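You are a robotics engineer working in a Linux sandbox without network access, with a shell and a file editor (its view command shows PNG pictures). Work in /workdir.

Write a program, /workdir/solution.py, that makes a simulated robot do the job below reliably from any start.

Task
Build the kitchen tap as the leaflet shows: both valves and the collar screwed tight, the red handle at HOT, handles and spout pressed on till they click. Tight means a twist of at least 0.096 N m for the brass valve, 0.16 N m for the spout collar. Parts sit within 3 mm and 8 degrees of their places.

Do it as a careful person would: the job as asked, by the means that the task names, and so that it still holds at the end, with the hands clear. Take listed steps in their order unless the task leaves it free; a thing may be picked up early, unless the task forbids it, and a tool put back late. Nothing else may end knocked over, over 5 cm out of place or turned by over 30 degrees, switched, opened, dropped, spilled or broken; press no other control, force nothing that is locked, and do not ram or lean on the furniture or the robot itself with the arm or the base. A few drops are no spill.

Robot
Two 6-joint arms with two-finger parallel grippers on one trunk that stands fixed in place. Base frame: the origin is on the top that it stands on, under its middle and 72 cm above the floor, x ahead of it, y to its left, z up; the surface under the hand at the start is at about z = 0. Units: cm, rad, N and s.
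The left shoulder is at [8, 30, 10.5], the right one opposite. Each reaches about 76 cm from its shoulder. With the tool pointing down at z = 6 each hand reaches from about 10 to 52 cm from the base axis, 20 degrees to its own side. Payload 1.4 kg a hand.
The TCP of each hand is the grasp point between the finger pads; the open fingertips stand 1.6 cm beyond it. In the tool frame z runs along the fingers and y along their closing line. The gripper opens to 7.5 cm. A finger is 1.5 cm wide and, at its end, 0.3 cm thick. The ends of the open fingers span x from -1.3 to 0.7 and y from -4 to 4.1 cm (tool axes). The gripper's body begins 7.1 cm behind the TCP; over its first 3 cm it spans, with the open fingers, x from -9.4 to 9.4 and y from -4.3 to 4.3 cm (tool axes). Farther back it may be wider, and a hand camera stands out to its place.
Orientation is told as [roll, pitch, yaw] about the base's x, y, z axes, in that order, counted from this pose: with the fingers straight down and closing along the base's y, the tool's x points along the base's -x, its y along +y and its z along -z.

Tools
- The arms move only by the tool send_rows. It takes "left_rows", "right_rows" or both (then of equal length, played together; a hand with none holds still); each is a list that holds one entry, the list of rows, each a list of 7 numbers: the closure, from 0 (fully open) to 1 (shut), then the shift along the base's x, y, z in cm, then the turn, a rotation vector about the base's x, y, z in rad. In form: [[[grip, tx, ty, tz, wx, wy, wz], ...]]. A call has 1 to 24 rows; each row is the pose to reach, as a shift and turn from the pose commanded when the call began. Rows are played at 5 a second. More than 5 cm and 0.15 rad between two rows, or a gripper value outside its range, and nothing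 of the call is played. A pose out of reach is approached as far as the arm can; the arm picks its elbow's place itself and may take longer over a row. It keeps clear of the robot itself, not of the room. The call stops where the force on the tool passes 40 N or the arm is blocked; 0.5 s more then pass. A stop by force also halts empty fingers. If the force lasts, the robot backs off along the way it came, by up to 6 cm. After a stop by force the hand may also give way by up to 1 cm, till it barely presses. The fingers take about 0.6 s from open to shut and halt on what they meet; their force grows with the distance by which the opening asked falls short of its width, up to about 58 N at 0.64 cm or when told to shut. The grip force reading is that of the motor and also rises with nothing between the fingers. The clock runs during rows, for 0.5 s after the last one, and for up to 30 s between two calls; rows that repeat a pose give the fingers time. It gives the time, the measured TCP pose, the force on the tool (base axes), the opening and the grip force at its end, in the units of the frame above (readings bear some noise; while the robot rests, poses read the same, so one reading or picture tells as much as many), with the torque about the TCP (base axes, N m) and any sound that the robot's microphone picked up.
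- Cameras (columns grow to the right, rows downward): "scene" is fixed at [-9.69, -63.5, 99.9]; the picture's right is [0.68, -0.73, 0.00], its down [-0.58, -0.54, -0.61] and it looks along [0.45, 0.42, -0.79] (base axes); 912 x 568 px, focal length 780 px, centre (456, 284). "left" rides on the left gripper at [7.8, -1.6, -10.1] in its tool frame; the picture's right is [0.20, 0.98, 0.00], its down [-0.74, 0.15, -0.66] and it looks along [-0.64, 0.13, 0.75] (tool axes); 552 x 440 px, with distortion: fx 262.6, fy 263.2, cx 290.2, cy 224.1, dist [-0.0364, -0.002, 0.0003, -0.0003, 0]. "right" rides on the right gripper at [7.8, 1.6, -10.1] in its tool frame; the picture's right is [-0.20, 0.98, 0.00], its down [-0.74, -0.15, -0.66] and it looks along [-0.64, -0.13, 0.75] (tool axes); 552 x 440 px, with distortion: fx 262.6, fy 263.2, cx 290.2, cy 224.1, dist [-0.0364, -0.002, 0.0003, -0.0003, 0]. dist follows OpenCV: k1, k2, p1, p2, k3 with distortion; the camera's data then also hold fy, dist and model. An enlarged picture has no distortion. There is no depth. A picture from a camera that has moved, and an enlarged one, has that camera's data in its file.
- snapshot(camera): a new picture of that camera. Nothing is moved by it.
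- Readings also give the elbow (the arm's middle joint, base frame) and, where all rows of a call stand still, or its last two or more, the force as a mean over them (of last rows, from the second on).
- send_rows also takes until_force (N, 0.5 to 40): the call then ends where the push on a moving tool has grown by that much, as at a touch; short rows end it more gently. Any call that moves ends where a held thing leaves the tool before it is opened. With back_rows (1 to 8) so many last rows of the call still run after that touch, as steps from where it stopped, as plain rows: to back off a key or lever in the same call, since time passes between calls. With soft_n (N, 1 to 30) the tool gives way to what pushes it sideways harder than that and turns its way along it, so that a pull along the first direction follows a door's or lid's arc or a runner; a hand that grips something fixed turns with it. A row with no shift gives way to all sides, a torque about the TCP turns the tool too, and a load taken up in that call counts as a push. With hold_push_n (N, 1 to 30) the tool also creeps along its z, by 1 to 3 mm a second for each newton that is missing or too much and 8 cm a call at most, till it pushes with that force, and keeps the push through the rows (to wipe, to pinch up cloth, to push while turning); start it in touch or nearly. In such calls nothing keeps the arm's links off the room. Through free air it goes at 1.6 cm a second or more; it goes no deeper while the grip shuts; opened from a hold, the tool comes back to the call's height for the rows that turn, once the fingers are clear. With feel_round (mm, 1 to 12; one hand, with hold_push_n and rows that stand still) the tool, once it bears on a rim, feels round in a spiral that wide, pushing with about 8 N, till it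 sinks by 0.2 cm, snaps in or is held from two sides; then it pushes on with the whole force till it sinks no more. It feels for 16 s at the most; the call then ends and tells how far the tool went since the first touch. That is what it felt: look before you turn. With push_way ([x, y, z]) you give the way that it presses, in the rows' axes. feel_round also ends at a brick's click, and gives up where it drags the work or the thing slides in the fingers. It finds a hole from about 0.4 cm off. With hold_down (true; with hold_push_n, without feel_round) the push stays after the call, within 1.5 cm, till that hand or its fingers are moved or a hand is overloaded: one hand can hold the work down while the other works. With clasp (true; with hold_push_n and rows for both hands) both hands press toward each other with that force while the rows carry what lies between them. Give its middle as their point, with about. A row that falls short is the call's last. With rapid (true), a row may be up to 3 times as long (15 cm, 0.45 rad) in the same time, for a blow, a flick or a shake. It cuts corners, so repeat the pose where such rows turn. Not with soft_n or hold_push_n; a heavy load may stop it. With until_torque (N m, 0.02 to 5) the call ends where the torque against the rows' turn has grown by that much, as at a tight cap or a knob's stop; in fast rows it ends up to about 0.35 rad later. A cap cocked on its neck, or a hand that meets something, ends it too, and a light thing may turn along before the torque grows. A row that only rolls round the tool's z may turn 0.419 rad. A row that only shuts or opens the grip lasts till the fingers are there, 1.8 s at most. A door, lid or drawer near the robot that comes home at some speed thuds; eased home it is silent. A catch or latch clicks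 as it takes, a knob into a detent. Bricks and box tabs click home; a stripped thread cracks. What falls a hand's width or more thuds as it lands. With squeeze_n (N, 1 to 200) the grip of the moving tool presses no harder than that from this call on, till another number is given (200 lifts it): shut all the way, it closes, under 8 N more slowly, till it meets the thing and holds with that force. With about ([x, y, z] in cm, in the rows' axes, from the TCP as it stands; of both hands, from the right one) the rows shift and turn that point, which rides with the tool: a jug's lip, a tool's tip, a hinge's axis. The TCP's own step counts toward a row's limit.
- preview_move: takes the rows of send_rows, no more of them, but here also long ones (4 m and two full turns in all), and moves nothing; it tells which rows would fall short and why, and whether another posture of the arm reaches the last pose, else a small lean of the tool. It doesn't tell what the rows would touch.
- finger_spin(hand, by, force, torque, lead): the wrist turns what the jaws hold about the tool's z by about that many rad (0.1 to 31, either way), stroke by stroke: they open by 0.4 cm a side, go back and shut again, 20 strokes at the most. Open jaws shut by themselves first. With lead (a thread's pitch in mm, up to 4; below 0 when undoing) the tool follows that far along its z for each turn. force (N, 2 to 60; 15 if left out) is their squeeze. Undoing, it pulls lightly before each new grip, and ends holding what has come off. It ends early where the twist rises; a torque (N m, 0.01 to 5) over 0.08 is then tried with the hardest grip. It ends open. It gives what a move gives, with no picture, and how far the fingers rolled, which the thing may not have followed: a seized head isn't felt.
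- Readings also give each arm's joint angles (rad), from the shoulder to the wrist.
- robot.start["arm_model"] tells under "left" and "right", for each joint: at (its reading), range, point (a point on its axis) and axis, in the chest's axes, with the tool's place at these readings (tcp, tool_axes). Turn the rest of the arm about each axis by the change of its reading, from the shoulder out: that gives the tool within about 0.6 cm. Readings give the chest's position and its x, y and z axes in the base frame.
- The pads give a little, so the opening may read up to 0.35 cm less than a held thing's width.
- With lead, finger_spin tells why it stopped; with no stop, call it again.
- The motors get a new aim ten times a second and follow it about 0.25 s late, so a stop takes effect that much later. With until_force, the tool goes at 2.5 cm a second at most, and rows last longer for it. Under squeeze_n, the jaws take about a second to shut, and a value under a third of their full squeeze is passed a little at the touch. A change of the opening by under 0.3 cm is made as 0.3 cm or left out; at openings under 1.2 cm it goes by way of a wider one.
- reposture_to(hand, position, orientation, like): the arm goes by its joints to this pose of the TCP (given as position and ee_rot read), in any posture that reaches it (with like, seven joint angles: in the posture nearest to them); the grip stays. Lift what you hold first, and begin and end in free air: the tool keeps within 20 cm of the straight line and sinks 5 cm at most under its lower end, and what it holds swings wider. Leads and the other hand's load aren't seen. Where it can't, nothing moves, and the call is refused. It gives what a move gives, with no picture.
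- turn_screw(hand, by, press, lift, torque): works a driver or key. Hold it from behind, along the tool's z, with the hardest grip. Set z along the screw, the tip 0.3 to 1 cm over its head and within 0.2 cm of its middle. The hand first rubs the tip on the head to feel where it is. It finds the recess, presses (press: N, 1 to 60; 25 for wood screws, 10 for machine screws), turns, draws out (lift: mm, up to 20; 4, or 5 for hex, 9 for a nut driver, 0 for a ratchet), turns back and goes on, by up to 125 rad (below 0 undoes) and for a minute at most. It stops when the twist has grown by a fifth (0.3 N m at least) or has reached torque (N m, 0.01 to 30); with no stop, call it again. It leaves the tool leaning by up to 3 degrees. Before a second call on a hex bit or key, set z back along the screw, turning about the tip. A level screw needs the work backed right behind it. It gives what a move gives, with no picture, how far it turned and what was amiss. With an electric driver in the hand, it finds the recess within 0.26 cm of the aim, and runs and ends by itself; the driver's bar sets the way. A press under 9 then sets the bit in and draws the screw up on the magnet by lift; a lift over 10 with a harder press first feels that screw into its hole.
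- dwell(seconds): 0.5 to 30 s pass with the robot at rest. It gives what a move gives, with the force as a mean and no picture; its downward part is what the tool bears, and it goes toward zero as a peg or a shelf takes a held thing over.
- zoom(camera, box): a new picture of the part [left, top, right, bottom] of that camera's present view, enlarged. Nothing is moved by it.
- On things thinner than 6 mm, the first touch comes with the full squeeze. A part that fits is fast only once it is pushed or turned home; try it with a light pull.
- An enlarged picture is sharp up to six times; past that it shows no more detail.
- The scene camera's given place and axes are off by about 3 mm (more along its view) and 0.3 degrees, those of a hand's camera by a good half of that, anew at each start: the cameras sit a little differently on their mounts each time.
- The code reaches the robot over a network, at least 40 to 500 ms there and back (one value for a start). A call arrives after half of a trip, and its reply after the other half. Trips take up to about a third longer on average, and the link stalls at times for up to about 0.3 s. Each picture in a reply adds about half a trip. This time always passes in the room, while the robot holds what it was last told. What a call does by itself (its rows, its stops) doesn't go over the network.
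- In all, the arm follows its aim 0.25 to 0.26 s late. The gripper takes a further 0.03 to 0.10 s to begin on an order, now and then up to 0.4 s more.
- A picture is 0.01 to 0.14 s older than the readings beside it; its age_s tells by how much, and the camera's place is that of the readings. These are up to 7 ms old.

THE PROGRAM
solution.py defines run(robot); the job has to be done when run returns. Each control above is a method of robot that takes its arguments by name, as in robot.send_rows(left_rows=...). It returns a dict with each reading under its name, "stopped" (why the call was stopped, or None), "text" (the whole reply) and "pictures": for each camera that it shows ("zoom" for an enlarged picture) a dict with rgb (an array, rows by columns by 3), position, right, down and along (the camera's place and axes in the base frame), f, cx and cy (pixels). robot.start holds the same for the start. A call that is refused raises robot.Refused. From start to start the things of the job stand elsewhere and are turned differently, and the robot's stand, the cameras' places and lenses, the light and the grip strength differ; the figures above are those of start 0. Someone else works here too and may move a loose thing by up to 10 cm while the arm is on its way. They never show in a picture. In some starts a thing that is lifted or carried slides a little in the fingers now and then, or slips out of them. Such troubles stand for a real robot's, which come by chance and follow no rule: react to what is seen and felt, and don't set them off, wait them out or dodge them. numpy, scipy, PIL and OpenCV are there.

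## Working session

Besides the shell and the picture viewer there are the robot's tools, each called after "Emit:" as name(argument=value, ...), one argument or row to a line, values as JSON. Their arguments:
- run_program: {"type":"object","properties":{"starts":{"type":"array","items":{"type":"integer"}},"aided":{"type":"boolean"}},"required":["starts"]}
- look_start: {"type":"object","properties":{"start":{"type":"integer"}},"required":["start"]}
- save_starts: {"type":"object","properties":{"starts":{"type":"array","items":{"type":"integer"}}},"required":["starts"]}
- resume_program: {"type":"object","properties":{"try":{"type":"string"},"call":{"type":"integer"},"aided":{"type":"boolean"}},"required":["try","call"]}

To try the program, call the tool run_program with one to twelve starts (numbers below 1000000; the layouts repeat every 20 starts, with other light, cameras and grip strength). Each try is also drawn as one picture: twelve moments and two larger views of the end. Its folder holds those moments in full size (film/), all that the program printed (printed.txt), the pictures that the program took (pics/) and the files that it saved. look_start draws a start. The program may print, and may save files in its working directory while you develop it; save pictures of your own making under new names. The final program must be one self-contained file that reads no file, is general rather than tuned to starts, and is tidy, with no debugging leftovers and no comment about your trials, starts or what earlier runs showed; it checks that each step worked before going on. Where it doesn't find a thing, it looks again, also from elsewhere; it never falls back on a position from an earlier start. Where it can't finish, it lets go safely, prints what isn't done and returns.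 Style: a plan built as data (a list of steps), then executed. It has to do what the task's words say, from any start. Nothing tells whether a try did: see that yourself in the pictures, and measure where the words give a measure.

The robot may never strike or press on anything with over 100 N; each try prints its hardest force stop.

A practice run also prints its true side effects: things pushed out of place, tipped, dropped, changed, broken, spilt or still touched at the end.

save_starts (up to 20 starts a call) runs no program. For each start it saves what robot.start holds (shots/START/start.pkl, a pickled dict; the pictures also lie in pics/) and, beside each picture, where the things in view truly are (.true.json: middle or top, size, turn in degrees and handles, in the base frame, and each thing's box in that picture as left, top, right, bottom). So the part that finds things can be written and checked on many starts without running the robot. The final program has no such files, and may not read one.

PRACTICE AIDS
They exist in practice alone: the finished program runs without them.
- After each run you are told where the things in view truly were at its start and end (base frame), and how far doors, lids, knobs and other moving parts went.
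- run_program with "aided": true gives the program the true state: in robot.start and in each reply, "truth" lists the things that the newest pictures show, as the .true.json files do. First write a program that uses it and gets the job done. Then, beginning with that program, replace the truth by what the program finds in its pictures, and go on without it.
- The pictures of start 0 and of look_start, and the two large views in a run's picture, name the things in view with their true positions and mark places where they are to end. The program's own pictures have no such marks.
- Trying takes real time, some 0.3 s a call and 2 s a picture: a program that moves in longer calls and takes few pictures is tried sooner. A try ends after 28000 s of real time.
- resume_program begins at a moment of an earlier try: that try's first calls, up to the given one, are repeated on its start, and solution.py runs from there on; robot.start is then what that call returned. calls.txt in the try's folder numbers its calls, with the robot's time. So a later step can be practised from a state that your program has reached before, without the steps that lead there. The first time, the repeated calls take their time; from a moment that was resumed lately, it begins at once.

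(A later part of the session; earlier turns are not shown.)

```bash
        hand.nudge(raised(hand.pose, 3.0))
        self.check_hold(hand)

    def line_up(self, hand, goal):
        """Brings the held part to a pose over its socket."""
        for _ in range(7):
            self.cross_check(hand)
            miss = goal[:3, 3] - hand.load[:3, 3]
            if norm(miss[:2]) < 0.08 and abs(miss[2]) < 0.5 and lean_of(hand.load) < 1.8 * DEG:
                return
            hand.settle(goal @ inv(hand.hold), hand.hold[:3, 3], 0.05, 0.4)
        if norm(miss[:2]) > 0.25:
            raise Trouble(f"the {hand.part.kind} does not line up with its socket")

    def lower(self, hand, goal):
        """Lets the held part down to the goal. Gives how far above it the part came to a stop."""
        free = hand.lag[2]
        for _ in range(30):
            miss = goal[:3, 3] - hand.load[:3, 3]
            if miss[2] > -0.08 or hand.lag[2] < free - 1.1:
                break
            hand.nudge(shifted(hand.pose, (*np.clip(0.7 * miss[:2], -0.1, 0.1), max(miss[2] - 0.08, -0.4))), 0.12)
        return -miss[2]

    def release(self, hand):
        """Opens the fingers round a part that rests."""
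        hand.relax()
        hand.spread(hand.part.how.width + 1.4)
        hand.part = hand.hold = None

    def withdraw(self, hand, part):
        hand.nudge(backed(hand.pose, 7.0 if part.kind == "spout" else part.how.depth + 1.8), 1.0)

    def put(self, part, socket):
        """Takes a loose part and sets it into a socket."""
        how = part.how
        hand, grasp, yaw = self.plan_carry(part, socket)
        self.take(hand, part, grasp)
        above, rest = self.seat(socket, how.mouth + 0.6, yaw), self.seat(socket, how.let_go, yaw)
        self.travel(hand, raised(above, 2.0) @ inv(hand.hold))
        self.watch(self.other(hand), above[:3, 3])
        for _ in range(4):
            self.line_up(hand, above)
            if self.lower(hand, rest) < how.slack:
                break
            hand.relax()
            hand.nudge(raised(hand.pose, above[2, 3] + 0.4 - hand.load[2, 3]), 0.3)
        else:
            raise Trouble(f"the {part.kind} does not enter its socket")
        part.pose, part.socket = self.seat(socket, hand.load[2, 3], yaw_of(inv(self.tap) @ hand.load)), socket
        self.release(hand)
        if part.kind != "limiter" and self.follow(hand, part) + how.home > how.let_go + how.slack + 0.1:
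            raise Trouble(f"the {part.kind} stands too high in its socket")
        self.withdraw(hand, part)

    def approach(self, hand, part, pose, width):
        """Brings a hand to a part in its socket and looks how that stands."""
        self.park(self.other(hand))
        self.travel(hand, pose, width)
        self.get_bearings(hand)
        return self.follow(hand, part)

    # -- screwing

    def screw(self, part, pitch, twist):
        """Turns the part home stroke by stroke, and then on till the wrist gives by this twist."""
        hand, tilt, width = self.nearest_hand(part.middle), 15 * DEG, part.how.width + 1.7
        bearing = hand.arm.bearing(part.middle)
        self.approach(hand, part, backed(grasp_on(part, bearing, tilt), part.how.depth + 1.8), width)
        hand.settle(backed(grasp_on(part, bearing, tilt), part.how.depth + 0.6), FINGERTIPS, 0.2, 0.5)
        hand.settle(backed(grasp_on(part, bearing, tilt), 0.5), FINGERTIPS, 0.2, 0.3)
        jams = 0
        for stroke in range(30):
            if stroke % 3 == 0:
                self.follow(hand, part)
            first = grasp_on(part, bearing + 52 * DEG, tilt)
            back = wrap(yaw_of(first) - bearing) - wrap(yaw_of(hand.pose) - bearing)
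            hand.play([hand.aim_for(turned(first, -a * UP, part.middle)) for a in np.linspace(back, 0, 17)[1:]])
            hand.settle(first, FINGERTIPS, 0.15, 0.15)
            hand.grip(part.how.squeeze)
            if hand.width < part.how.width - 0.5:
                raise Trouble(f"the {part.kind} is not between the fingers")
            axis = carry(hand.aim @ inv(hand.pose), part.middle)
            rows = [raised(turned(hand.aim, -a * UP, axis), -pitch * a / (2 * np.pi)) for a in np.arange(1, 17) * 7.5 * DEG]
            before = yaw_of(hand.pose)
            stopped = hand.send(rows, until_torque=0.15)
            tight = stopped and part.pose[2, 3] < part.how.home + 0.35 and self.tighten(hand, axis, twist)
            angle = wrap(before - yaw_of(hand.pose))
            part.pose = raised(turned(part.pose, -angle * UP, part.middle), -pitch * angle / (2 * np.pi))
            hand.spread(width)
            if stopped:
                hand.relax()
                self.get_bearings(hand, MEDIUM, 1.5 * DEG, 0.3)
                if self.follow(hand, part) < 0.2 and tight:
                    self.withdraw(hand, part)
                    return
                jams += 1
                if jams > 4:
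                    break
        raise Trouble(f"the {part.kind} does not screw home")

    @staticmethod
    def tighten(hand, axis, twist):
        hand.grip(200)
        for _ in range(20):
            hand.play([turned(hand.aim, -1.0 * DEG * UP, axis)])
            if -hand.lag[3] > twist:
                return True
        return False

    # -- pressing

    def press(self, part, point, dip, clicks):
        """Presses the part home with a point (tool x) of the shut fingertips, which dip so far into it."""
        hand, how, point = self.nearest_hand(part.middle), part.how, np.array([point, 0, TIP])
        axes = tool_axes(hand.arm.bearing(part.middle), 20 * DEG)

        def over(height):
            return frame(axes, part.pose[:3, 3] + (how.height + height) * UP - axes @ point)

        self.approach(hand, part, over(2.5), 0)
        for most in (28, 38, 48):
            hand.settle(over(0.8), point, 0.15, 0.3)
            self.follow(hand, part)
            hand.settle(over(0.5), point, 0.08, 0.3)
            hand.nudge(over(0.1 - dip), 0.2)
            base = over(0.5 * (how.home - part.pose[2, 3]) - dip)
            for force in range(most % 5 + 5, most + 1, 5):
                if self.clicked or hand.force[2] > 34:
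                    break
                hand.push(base, force)
            hand.glide(base, pace=1.0)
            part.pose = self.seat(part.socket, how.home + 0.1)
            hand.glide(over(2.5), pace=0.8)
            self.get_bearings(hand, MEDIUM, 1.5 * DEG, 0.3)
            if self.follow(hand, part) < 0.2 and (self.clicked or not clicks):
                return
        raise Trouble(f"the {part.kind} does not press home")

    @property
    def clicked(self):
        return any(hand.clicked for hand in self.hands)

    def swivel_and_press(self, part):
        """Turns the spout to the front while it is still loose, and presses it in there."""
        how, front = part.how, self.seat(part.socket, part.pose[2, 3])
        grasps = [spout_grasp(8.0, side * heading, 80) for heading in (55, 60, 50, 65) for side in (-1, 1)]
        hand, grasp = min(product(self.hands, grasps),
                          key=lambda o: self.strain(o[0], [part.pose @ o[1], front @ o[1]], how.width + 1.6, part))
        share = max(np.linspace(0, 1, 11),
                    key=lambda s: min(0.1, hand.margin(backed(between(part.pose, front, s) @ grasp, 7))))
        watcher = self.other(hand)
        self.park(watcher)
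        self.travel(hand, backed(between(part.pose, front, share) @ grasp, 7), how.width + 2.2)
        self.watch(watcher, front[:3, 3] + 3 * UP, 24)
        for back in (3.0, 0.0):
            self.get_bearings(hand, WIDE)
            hand.settle(backed(between(part.pose, front, share) @ grasp, back), FINGERTIPS, 0.2, 0.4)
        hand.play([hand.aim_for(between(part.pose, front, s) @ grasp) for s in np.linspace(share, 0, 6)])
        self.get_bearings(hand, WIDE)
        hand.settle(part.pose @ grasp, FINGERTIPS, 0.12, 0.3)
        hand.part, hand.hold = part, inv(hand.pose) @ part.pose
        hand.grip(how.squeeze)
        self.cross_check(hand)

        def holding_at(yaw):
            return self.seat(part.socket, how.let_go, yaw) @ inv(hand.hold)

        force, aim, tries = -2.5, 0.0, 0
        hand.play([hand.arm.pushing(hand.as_read(holding_at(yaw)), -force * UP)
                   for yaw in np.linspace(yaw_of(inv(self.tap) @ hand.load), 0, 20)[1:]])
        while not self.clicked and force < 46 and hand.force[2] < 34:
            self.cross_check(hand)
            miss = yaw_of(inv(self.tap) @ hand.load)
            aim, tries = np.clip(aim - 0.8 * miss, -8 * DEG, 8 * DEG), tries + 1
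            if abs(miss) < 0.7 * DEG or tries > 3:
                if abs(miss) > 5 * DEG:
                    raise Trouble("the spout does not swivel to the front")
                force, tries = force + 5, 0
            hand.push(holding_at(aim), force)
        part.pose = self.seat(part.socket, hand.load[2, 3], yaw_of(inv(self.tap) @ hand.load))
        self.release(hand)
        self.withdraw(hand, part)
        self.get_bearings(hand, WIDE)
        if self.follow(hand, part) > 0.3 or not self.clicked:
            raise Trouble("the spout does not click home")

    # -- parts that only drop into place

    def check_seated(self, part):
        if part.pose[2, 3] > part.how.home + 0.25:
            self.press(part, 0.55, 0.0, False)

    def peek(self, part):
        """Looks down the middle socket. Gives the share of the sunk limiter's face that shows its colour."""
        hand = self.nearest_hand(part.middle)
        bearing = hand.arm.bearing(part.middle)
        self.park(self.other(hand))
        place = self.seat(part.socket, 17)[:3, 3] + rot(bearing * UP) @ (4, 0, 0)
        self.travel(hand, hand.within_reach(frame(tool_axes(bearing, 12 * DEG), place)), OPEN)
        self.get_bearings(hand, WIDE)
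        face = self.seat(part.socket, part.how.home + part.how.height)
        view = self.look(hand, hand.box_round(face[:3, 3], 4.0))
        points = carry(face, [(x, y, 0) for x, y in product(np.linspace(-0.9, 0.9, 19), repeat=2) if np.hypot(x, y) < 0.9])
        x, y = np.round(view.pixels(points[view.shows(points, [(TAP, self.tap)])])).astype(int).T
        return painted(view, part.how.colour)[y, x].sum() / (len(x) + 5)

    def check_sunk(self, part):
        if self.peek(part) < 0.15:
            raise Trouble("the limiter is not seen in its socket")

    # -- doing a step, and getting out of trouble

    def prepare(self):
        for hand in self.hands:
            hand.find_fingers()
            hand.glide(hand.within_reach(shifted(hand.pose, 6 * unit(np.r_[hand.arm.base - hand.pose[:2, 3], 0]) + 9 * UP)))

    def perform(self, step, kinds):
        """Does what is left to do of a step; kinds are those of the whole plan."""
        if self.tap is None:
            self.find_tap()
        part = next((p for p in self.parts if (p.kind, p.socket) == (step.kind, step.socket)), None)
        if part is None:
            if all(p.socket or p.kind != step.kind for p in self.parts):
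                self.search(kinds)
            loose = [p for p in self.parts if p.kind == step.kind and not p.socket]
            if not loose:
                raise Trouble(f"no {step.kind} is found")
            part = min(loose, key=lambda p: norm(p.middle - self.seat(step.socket, 0)[:3, 3]))
            for hand in self.hands:
                hand.clicked = False
            self.put(part, step.socket)
        step.finish(self, part, *step.settings)
        part.pose, part.done = self.seat(step.socket, part.how.home, yaw_of(inv(self.tap) @ part.pose)), True

    def put_back(self, hand):
        """Sets the held part down where it was taken."""
        hand.nudge(raised(hand.pose, 3.5))
        hand.twist, hand.shift = hand.error_at_source
        self.travel(hand, raised(hand.part.pose, 3.0) @ inv(hand.hold))
        hand.settle(raised(hand.part.pose, 2.0) @ inv(hand.hold), hand.hold[:3, 3], 0.06, 0.4)
        self.lower(hand, hand.part.pose)

    def free_hands(self):
        """Empties both hands without dropping anything, and takes them out of the way."""
        for hand in self.hands:
            hand.relax()
        for hand in sorted(self.hands, key=lambda hand: hand.part is not None):
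            if hand.holding and not hand.part.socket:
                self.put_back(hand)
            if hand.part:
                self.release(hand)
            elif hand.width > 1.0:
                hand.spread(hand.width + 1.2)
            if self.clearance(hand.pose, hand.width) < 3.0:
                hand.nudge(backed(hand.pose, 5.0), 1.0)
            self.park(hand)

    def review(self, step):
        """Forgets where the unfinished parts were, and looks whether the step's part stands in its socket."""
        how = HANDLING[step.kind]
        known = [part for part in self.parts if part.socket and not part.done]
        self.parts = [part for part in self.parts if part.done]
        self.find_tap()
        if step.kind == "limiter":
            part = Part(step.kind, self.seat(step.socket, how.home), step.socket)
            if self.peek(part) >= 0.15:
                self.parts.append(part)
            return
        for part in known:
            hand = self.nearest_hand(part.middle)
            self.parts.append(part)
            self.watch(hand, part.pose[:3, 3] + 2 * UP, 24 if part.kind == "spout" else 19)
            pose = self.sight(hand, part, 2 * DEG, 0.5)
            if pose is None:
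                self.parts.remove(part)
            elif pose[2, 3] > how.let_go + how.slack + 0.1:
                part.pose, part.socket = levelled(pose, raised(part.pose, pose[2, 3] - part.pose[2, 3]), part.shape.middle), None
P
git status 2>/dev/null | head -1; rm src/50_job.py
cat > src/70_plan.py <<'P'


# ---------------------------------------------------------------- the plan

@dataclass(frozen=True)
class Step:
    """One part is put into its socket and then finished by a skill with its settings."""
    kind: str
    socket: str
    finish: object
    settings: tuple = ()

    def __str__(self):
        return f"{self.kind} at {self.socket}"


PLAN = [
    Step("valve", "COLD", Job.screw, (0.18, 3.2 * DEG)),
    Step("valve", "HOT", Job.screw, (0.18, 3.2 * DEG)),
    Step("shroud", "HOT", Job.check_seated),
    Step("shroud", "COLD", Job.check_seated),
    Step("red handle", "HOT", Job.press, (0.55, 0.0, True)),
    Step("blue handle", "COLD", Job.press, (0.55, 0.0, True)),
    Step("limiter", "middle", Job.check_sunk),
    Step("bush", "middle", Job.press, (0.05, 1.0, False)),
    Step("collar", "middle", Job.screw, (0.15, 3.8 * DEG)),
    Step("spout", "middle", Job.swivel_and_press),
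]
ATTEMPTS = 5


def execute(job, plan, troubles):
    """Works through the plan. Gives the steps that are not done."""
    kinds = [step.kind for step in plan]
    for index, step in enumerate(plan):
        for attempt in range(ATTEMPTS):
            try:
                if attempt:
                    job.free_hands()
                    job.review(step)
                job.perform(step, kinds)
                break
            except troubles as trouble:
                print(f"{step}: {trouble}")
        else:
            return plan[index:]
    return []


def run(robot):
    job, troubles, left = Job(robot), (Trouble, robot.Refused), PLAN
    try:
        job.prepare()
        left = execute(job, PLAN, troubles)
        job.free_hands()
    except troubles as trouble:
        print(f"Stopped: {trouble}")
    print("Not done: " + "; ".join(map(str, left)) if left else "The tap is built.")
P
cat > dev/hooks.py <<'P'


# ================= development hooks (not part of the final program)
import pickle, time, traceback
np.set_printoptions(precision=2, suppress=True, linewidth=200)
DBG = dict(fits=[], calls=0, log=[], last=None, verbose=False, truth={}, depth=0, marks={})
def shape_name(s):
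    if s.middle == TAP.middle: return 'tap'
    return 'foot' if s is SPOUT_FOOT else next((k for k, v in SHAPES.items() if v is s), 'other')
class Spy:
    def __init__(s, robot): s._r = robot; s.start = robot.start; s.Refused = robot.Refused
    def __getattr__(s, name):
        f = getattr(s._r, name)
        def call(**kw):
            r = f(**kw); DBG['calls'] += 1; DBG['last'] = r
            for p in r.get('pictures', {}).values(): p['call'] = DBG['calls']
            DBG['log'].append((DBG['calls'], name, kw, {k: v for k, v in r.items() if k not in ('pictures',)}))
            extra = [l for l in r['text'].split('\n') if not l.startswith(('time_s', 'left_', 'right_', 'chest', 'left joints', 'right joints'))] if name != 'zoom' else [l for l in r['text'].split('\n') if 'heard' in l]
            if extra or r.get('stopped'): print(f"   [{DBG['calls']}] {name}:", r.get('stopped'), extra)
            return r
        return call
_vinit = View.__init__
def _vi(self, picture, *a, **k):
    _vinit(self, picture, *a, **k); self.call = picture.get('call')
View.__init__ = _vi
_fit = fit
def fit(views, shape, guess, turn_spread, shift_spread, pivot=None, others=(), starts=None):
    pose, score = _fit(views, shape, guess, turn_spread, shift_spread, pivot, others, starts)
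    c = contrast(views[0], shape, pose, others)
    DBG['fits'].append(dict(views=[dict(call=v.call, f=v.focal, c=v.centre, camera=v.camera, tool=v.tool, width=v.width, strangers=v.strangers) for v in views],
        shape=shape_name(shape), guess=guess, turn=turn_spread, shift=shift_spread, pivot=pivot, others=[(shape_name(s), p) for s, p in others], starts=starts, pose=pose, score=score, contrast=c))
    m = shape.middle if pivot is None else carry(inv(guess), pivot)
    print(f"   fit#{len(DBG['fits'])-1} {[v.call for v in views]} {shape_name(shape)} {score:.2f} c{c:.2f} n{len(views[0].outline(shape, pose, others)[0])} d={carry(pose,m)-carry(guess,m)} rot={rotvec(pose@inv(guess))/DEG}")
    return pose, score
def plain(o, memo):
    if isinstance(o, Spy): return ('#robot',)
    if isinstance(o, Shape): return ('#shape', shape_name(o))
    if isinstance(o, View): return None
    if isinstance(o, dict): return {k: plain(v, memo) for k, v in o.items() if k not in ('pictures', 'truth')}
    if isinstance(o, (list, tuple)): return type(o)(plain(v, memo) for v in o)
    if type(o).__name__ in globals() and hasattr(o, '__dict__') and not callable(o):
        if id(o) in memo: return ('#ref', id(o))
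        memo[id(o)] = 1
        return ('#obj', type(o).__name__, id(o), plain(o.__dict__, memo))
    return o
def unplain(o, robot, memo):
    if isinstance(o, tuple) and o and isinstance(o[0], str) and o[0].startswith('#'):
        if o[0] == '#robot': return robot
        if o[0] == '#shape': return TAP if o[1] == 'tap' else SHAPES[o[1]]
        if o[0] == '#ref': return memo[o[1]]
        x = object.__new__(globals()[o[1]]); memo[o[2]] = x; x.__dict__.update(unplain(o[3], robot, memo)); return x
    if isinstance(o, dict): return {k: unplain(v, robot, memo) for k, v in o.items()}
    if isinstance(o, (list, tuple)): return type(o)(unplain(v, robot, memo) for v in o)
    return o
def checkpoint(name, state):
    while name in DBG['marks']: name += '+'
    DBG['marks'][name] = (DBG['calls'], pickle.dumps(plain(state, {}))); print(f"== mark {name} at call {DBG['calls']}")
def restored(robot):
    import base64
    if not RESUME: return None
    DBG['calls'] = RESUME[1]; DBG['last'] = robot.start
    return unplain(pickle.loads(base64.b64decode(RESUME[2])), robot, {})
def st(h, tag=''):
    print(f"[{DBG['calls']}] {tag} | {h.side[0]} tcp {h.pose[:3,3]} yaw {yaw_of(h.pose)/DEG:.1f} lag {h.aim[:3,3]-h.read[:3,3]} {rotvec(h.aim[:3,:3]@h.read[:3,:3].T)/DEG} F {h.force} w {h.width}")
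def dump():
    pickle.dump(dict(fits=DBG['fits'], log=DBG['log'], marks=DBG['marks']), open('dbg.pkl', 'wb'))
def truth(name):
    for _, _, _, r in DBG['log'][:-6:-1]:
        t = r.get('truth', [])
        t = [(x['centre'], x.get('yaw'), x.get('tilt')) for x in (t.get('things', []) if isinstance(t, dict) else t) if name in x['name']]
        if t: return t
    return []
def near(pose, kind):
    c = carry(pose, [0, 0, HANDLING[kind].height / 2]) if kind != 'spout' else carry(pose, [-6.45, 0, 10.75])
    ts = truth({'valve': 'brass', 'red handle': 'red tap', 'blue handle': 'blue tap', 'spout': 'swan'}.get(kind, kind))
    tap = truth('tap body')
    if tap and DBG.get('job') and DBG['job'].tap is not None and abs(tap[0][1] + 90) < .6:
        DBG['world'] = upright(*tap[0][0][:2], 0) @ inv(DBG['job'].tap)
    W = DBG.get('world', np.eye(4)); c = carry(W, c)
    s = f"{kind} est {c} lean {lean_of(pose)/DEG:.1f}" + (f" yaw {yaw_of(W @ pose)/DEG:.1f}" if kind == 'spout' else '')
    return s + (f" true {min(ts, key=lambda t: norm(t[0] - c))}" if ts else '')
def after(cls, name, report):
    old = getattr(cls, name); static = isinstance(cls.__dict__.get(name), staticmethod)
    def new(*a, **k):
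        r = old(*a, **k); report(r, *a, **k); return r
    setattr(cls, name, staticmethod(new) if static else new)
def _parts(job):
    for p in job.parts:
        if not p.done: print('   known', near(p.pose, p.kind))
after(Bench, 'find_tap', lambda r, j: print('tap', j.tap[:3, 3], yaw_of(j.tap) / DEG, [(h.shift, rotvec(h.twist) / DEG, h.mount_error) for h in j.hands]))
after(Bench, 'search', lambda r, j, k: _parts(j))
after(Bench, 'identify', lambda r, j, v, w, place, g, o: print('  identify', place, [k for k, _ in g], '->', r and r.kind))
after(Bench, 'locate', lambda r, j, h, p, *a: st(h, ' locate ' + near(p.pose, p.kind)))
after(Bench, 'follow', lambda r, j, h, p: st(h, f' follow {r:.2f} ' + near(p.pose, p.kind)))
after(Bench, 'fit_hold', lambda r, j, h, v: st(h, f' hold{len(v)} foot {h.load[:3,3]} ' + near(h.load, h.part.kind)))
after(Job, 'plan_carry', lambda r, j, p, s: print('plan', p.kind, s, r[0].side, 'tilt', round(180 - lean_of(p.pose @ r[1]) / DEG), 'pick', round(yaw_of(p.pose @ r[1]) / DEG), 'place', round(yaw_of(j.seat(s, 0, r[2]) @ r[1]) / DEG)))
after(Job, 'lower', lambda r, j, h, g: st(h, f'lowered short {r:.2f} {h.load[:2,3]-g[:2,3]}'))
after(Job, 'tighten', lambda r, h, a, t: st(h, f'tighten {r} T {DBG["last"][h.side + "_torque"]}'))
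after(Job, 'peek', lambda r, j, p: print('peek', r, near(p.pose, p.kind)))
after(Hand, 'push', lambda r, h, p, f: st(h, f' push {f}'))
after(Job, 'put', lambda r, j, p, s: checkpoint(f'{sum(q.done for q in j.parts)}p', j))
_perform = Job.perform
def _perf(job, step, kinds):
    DBG['job'] = job; n = sum(q.done for q in job.parts); checkpoint(str(n), job); print('#### step', n, step)
    try: _perform(job, step, kinds)
    except Exception as e:
        checkpoint(f'{n}x', job); print('!!!! trouble', repr(e), [f'{f.name}:{f.lineno}' for f in traceback.extract_tb(e.__traceback__) if f.name != 'new'][1:]); raise
Job.perform = _perf
def dev_run(robot, last=10, attempts=5):
    global ATTEMPTS
    ATTEMPTS = attempts; robot = Spy(robot); troubles = (Trouble, robot.Refused)
    try:
        job = restored(robot)
        if not job: job = Job(robot); job.prepare()
        DBG['job'] = job; first = sum(p.done for p in job.parts)
        kinds = [s.kind for s in PLAN]
        perform = job.perform
        class Plan(list): pass
        Job.perform = lambda j, step, k: _perf(j, step, kinds)
        if RESUME and 'x' in RESUME[0]: job.free_hands(); job.review(PLAN[first])
        left = execute(job, PLAN[first:last], troubles)
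        checkpoint('end', job)
        if last == 10: job.free_hands()
        print('LEFT', [str(s) for s in left])
    finally: dump()
P
cat > body.py <<'P'
def run(robot):
    robot=Spy(robot)
    try:
        job=Job(robot); DBG['job']=job; job.prepare(); job.find_tap(); job.search([s.kind for s in PLAN])
    finally: dump()
P
./mk.sh
```

```text
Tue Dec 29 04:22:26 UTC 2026
```

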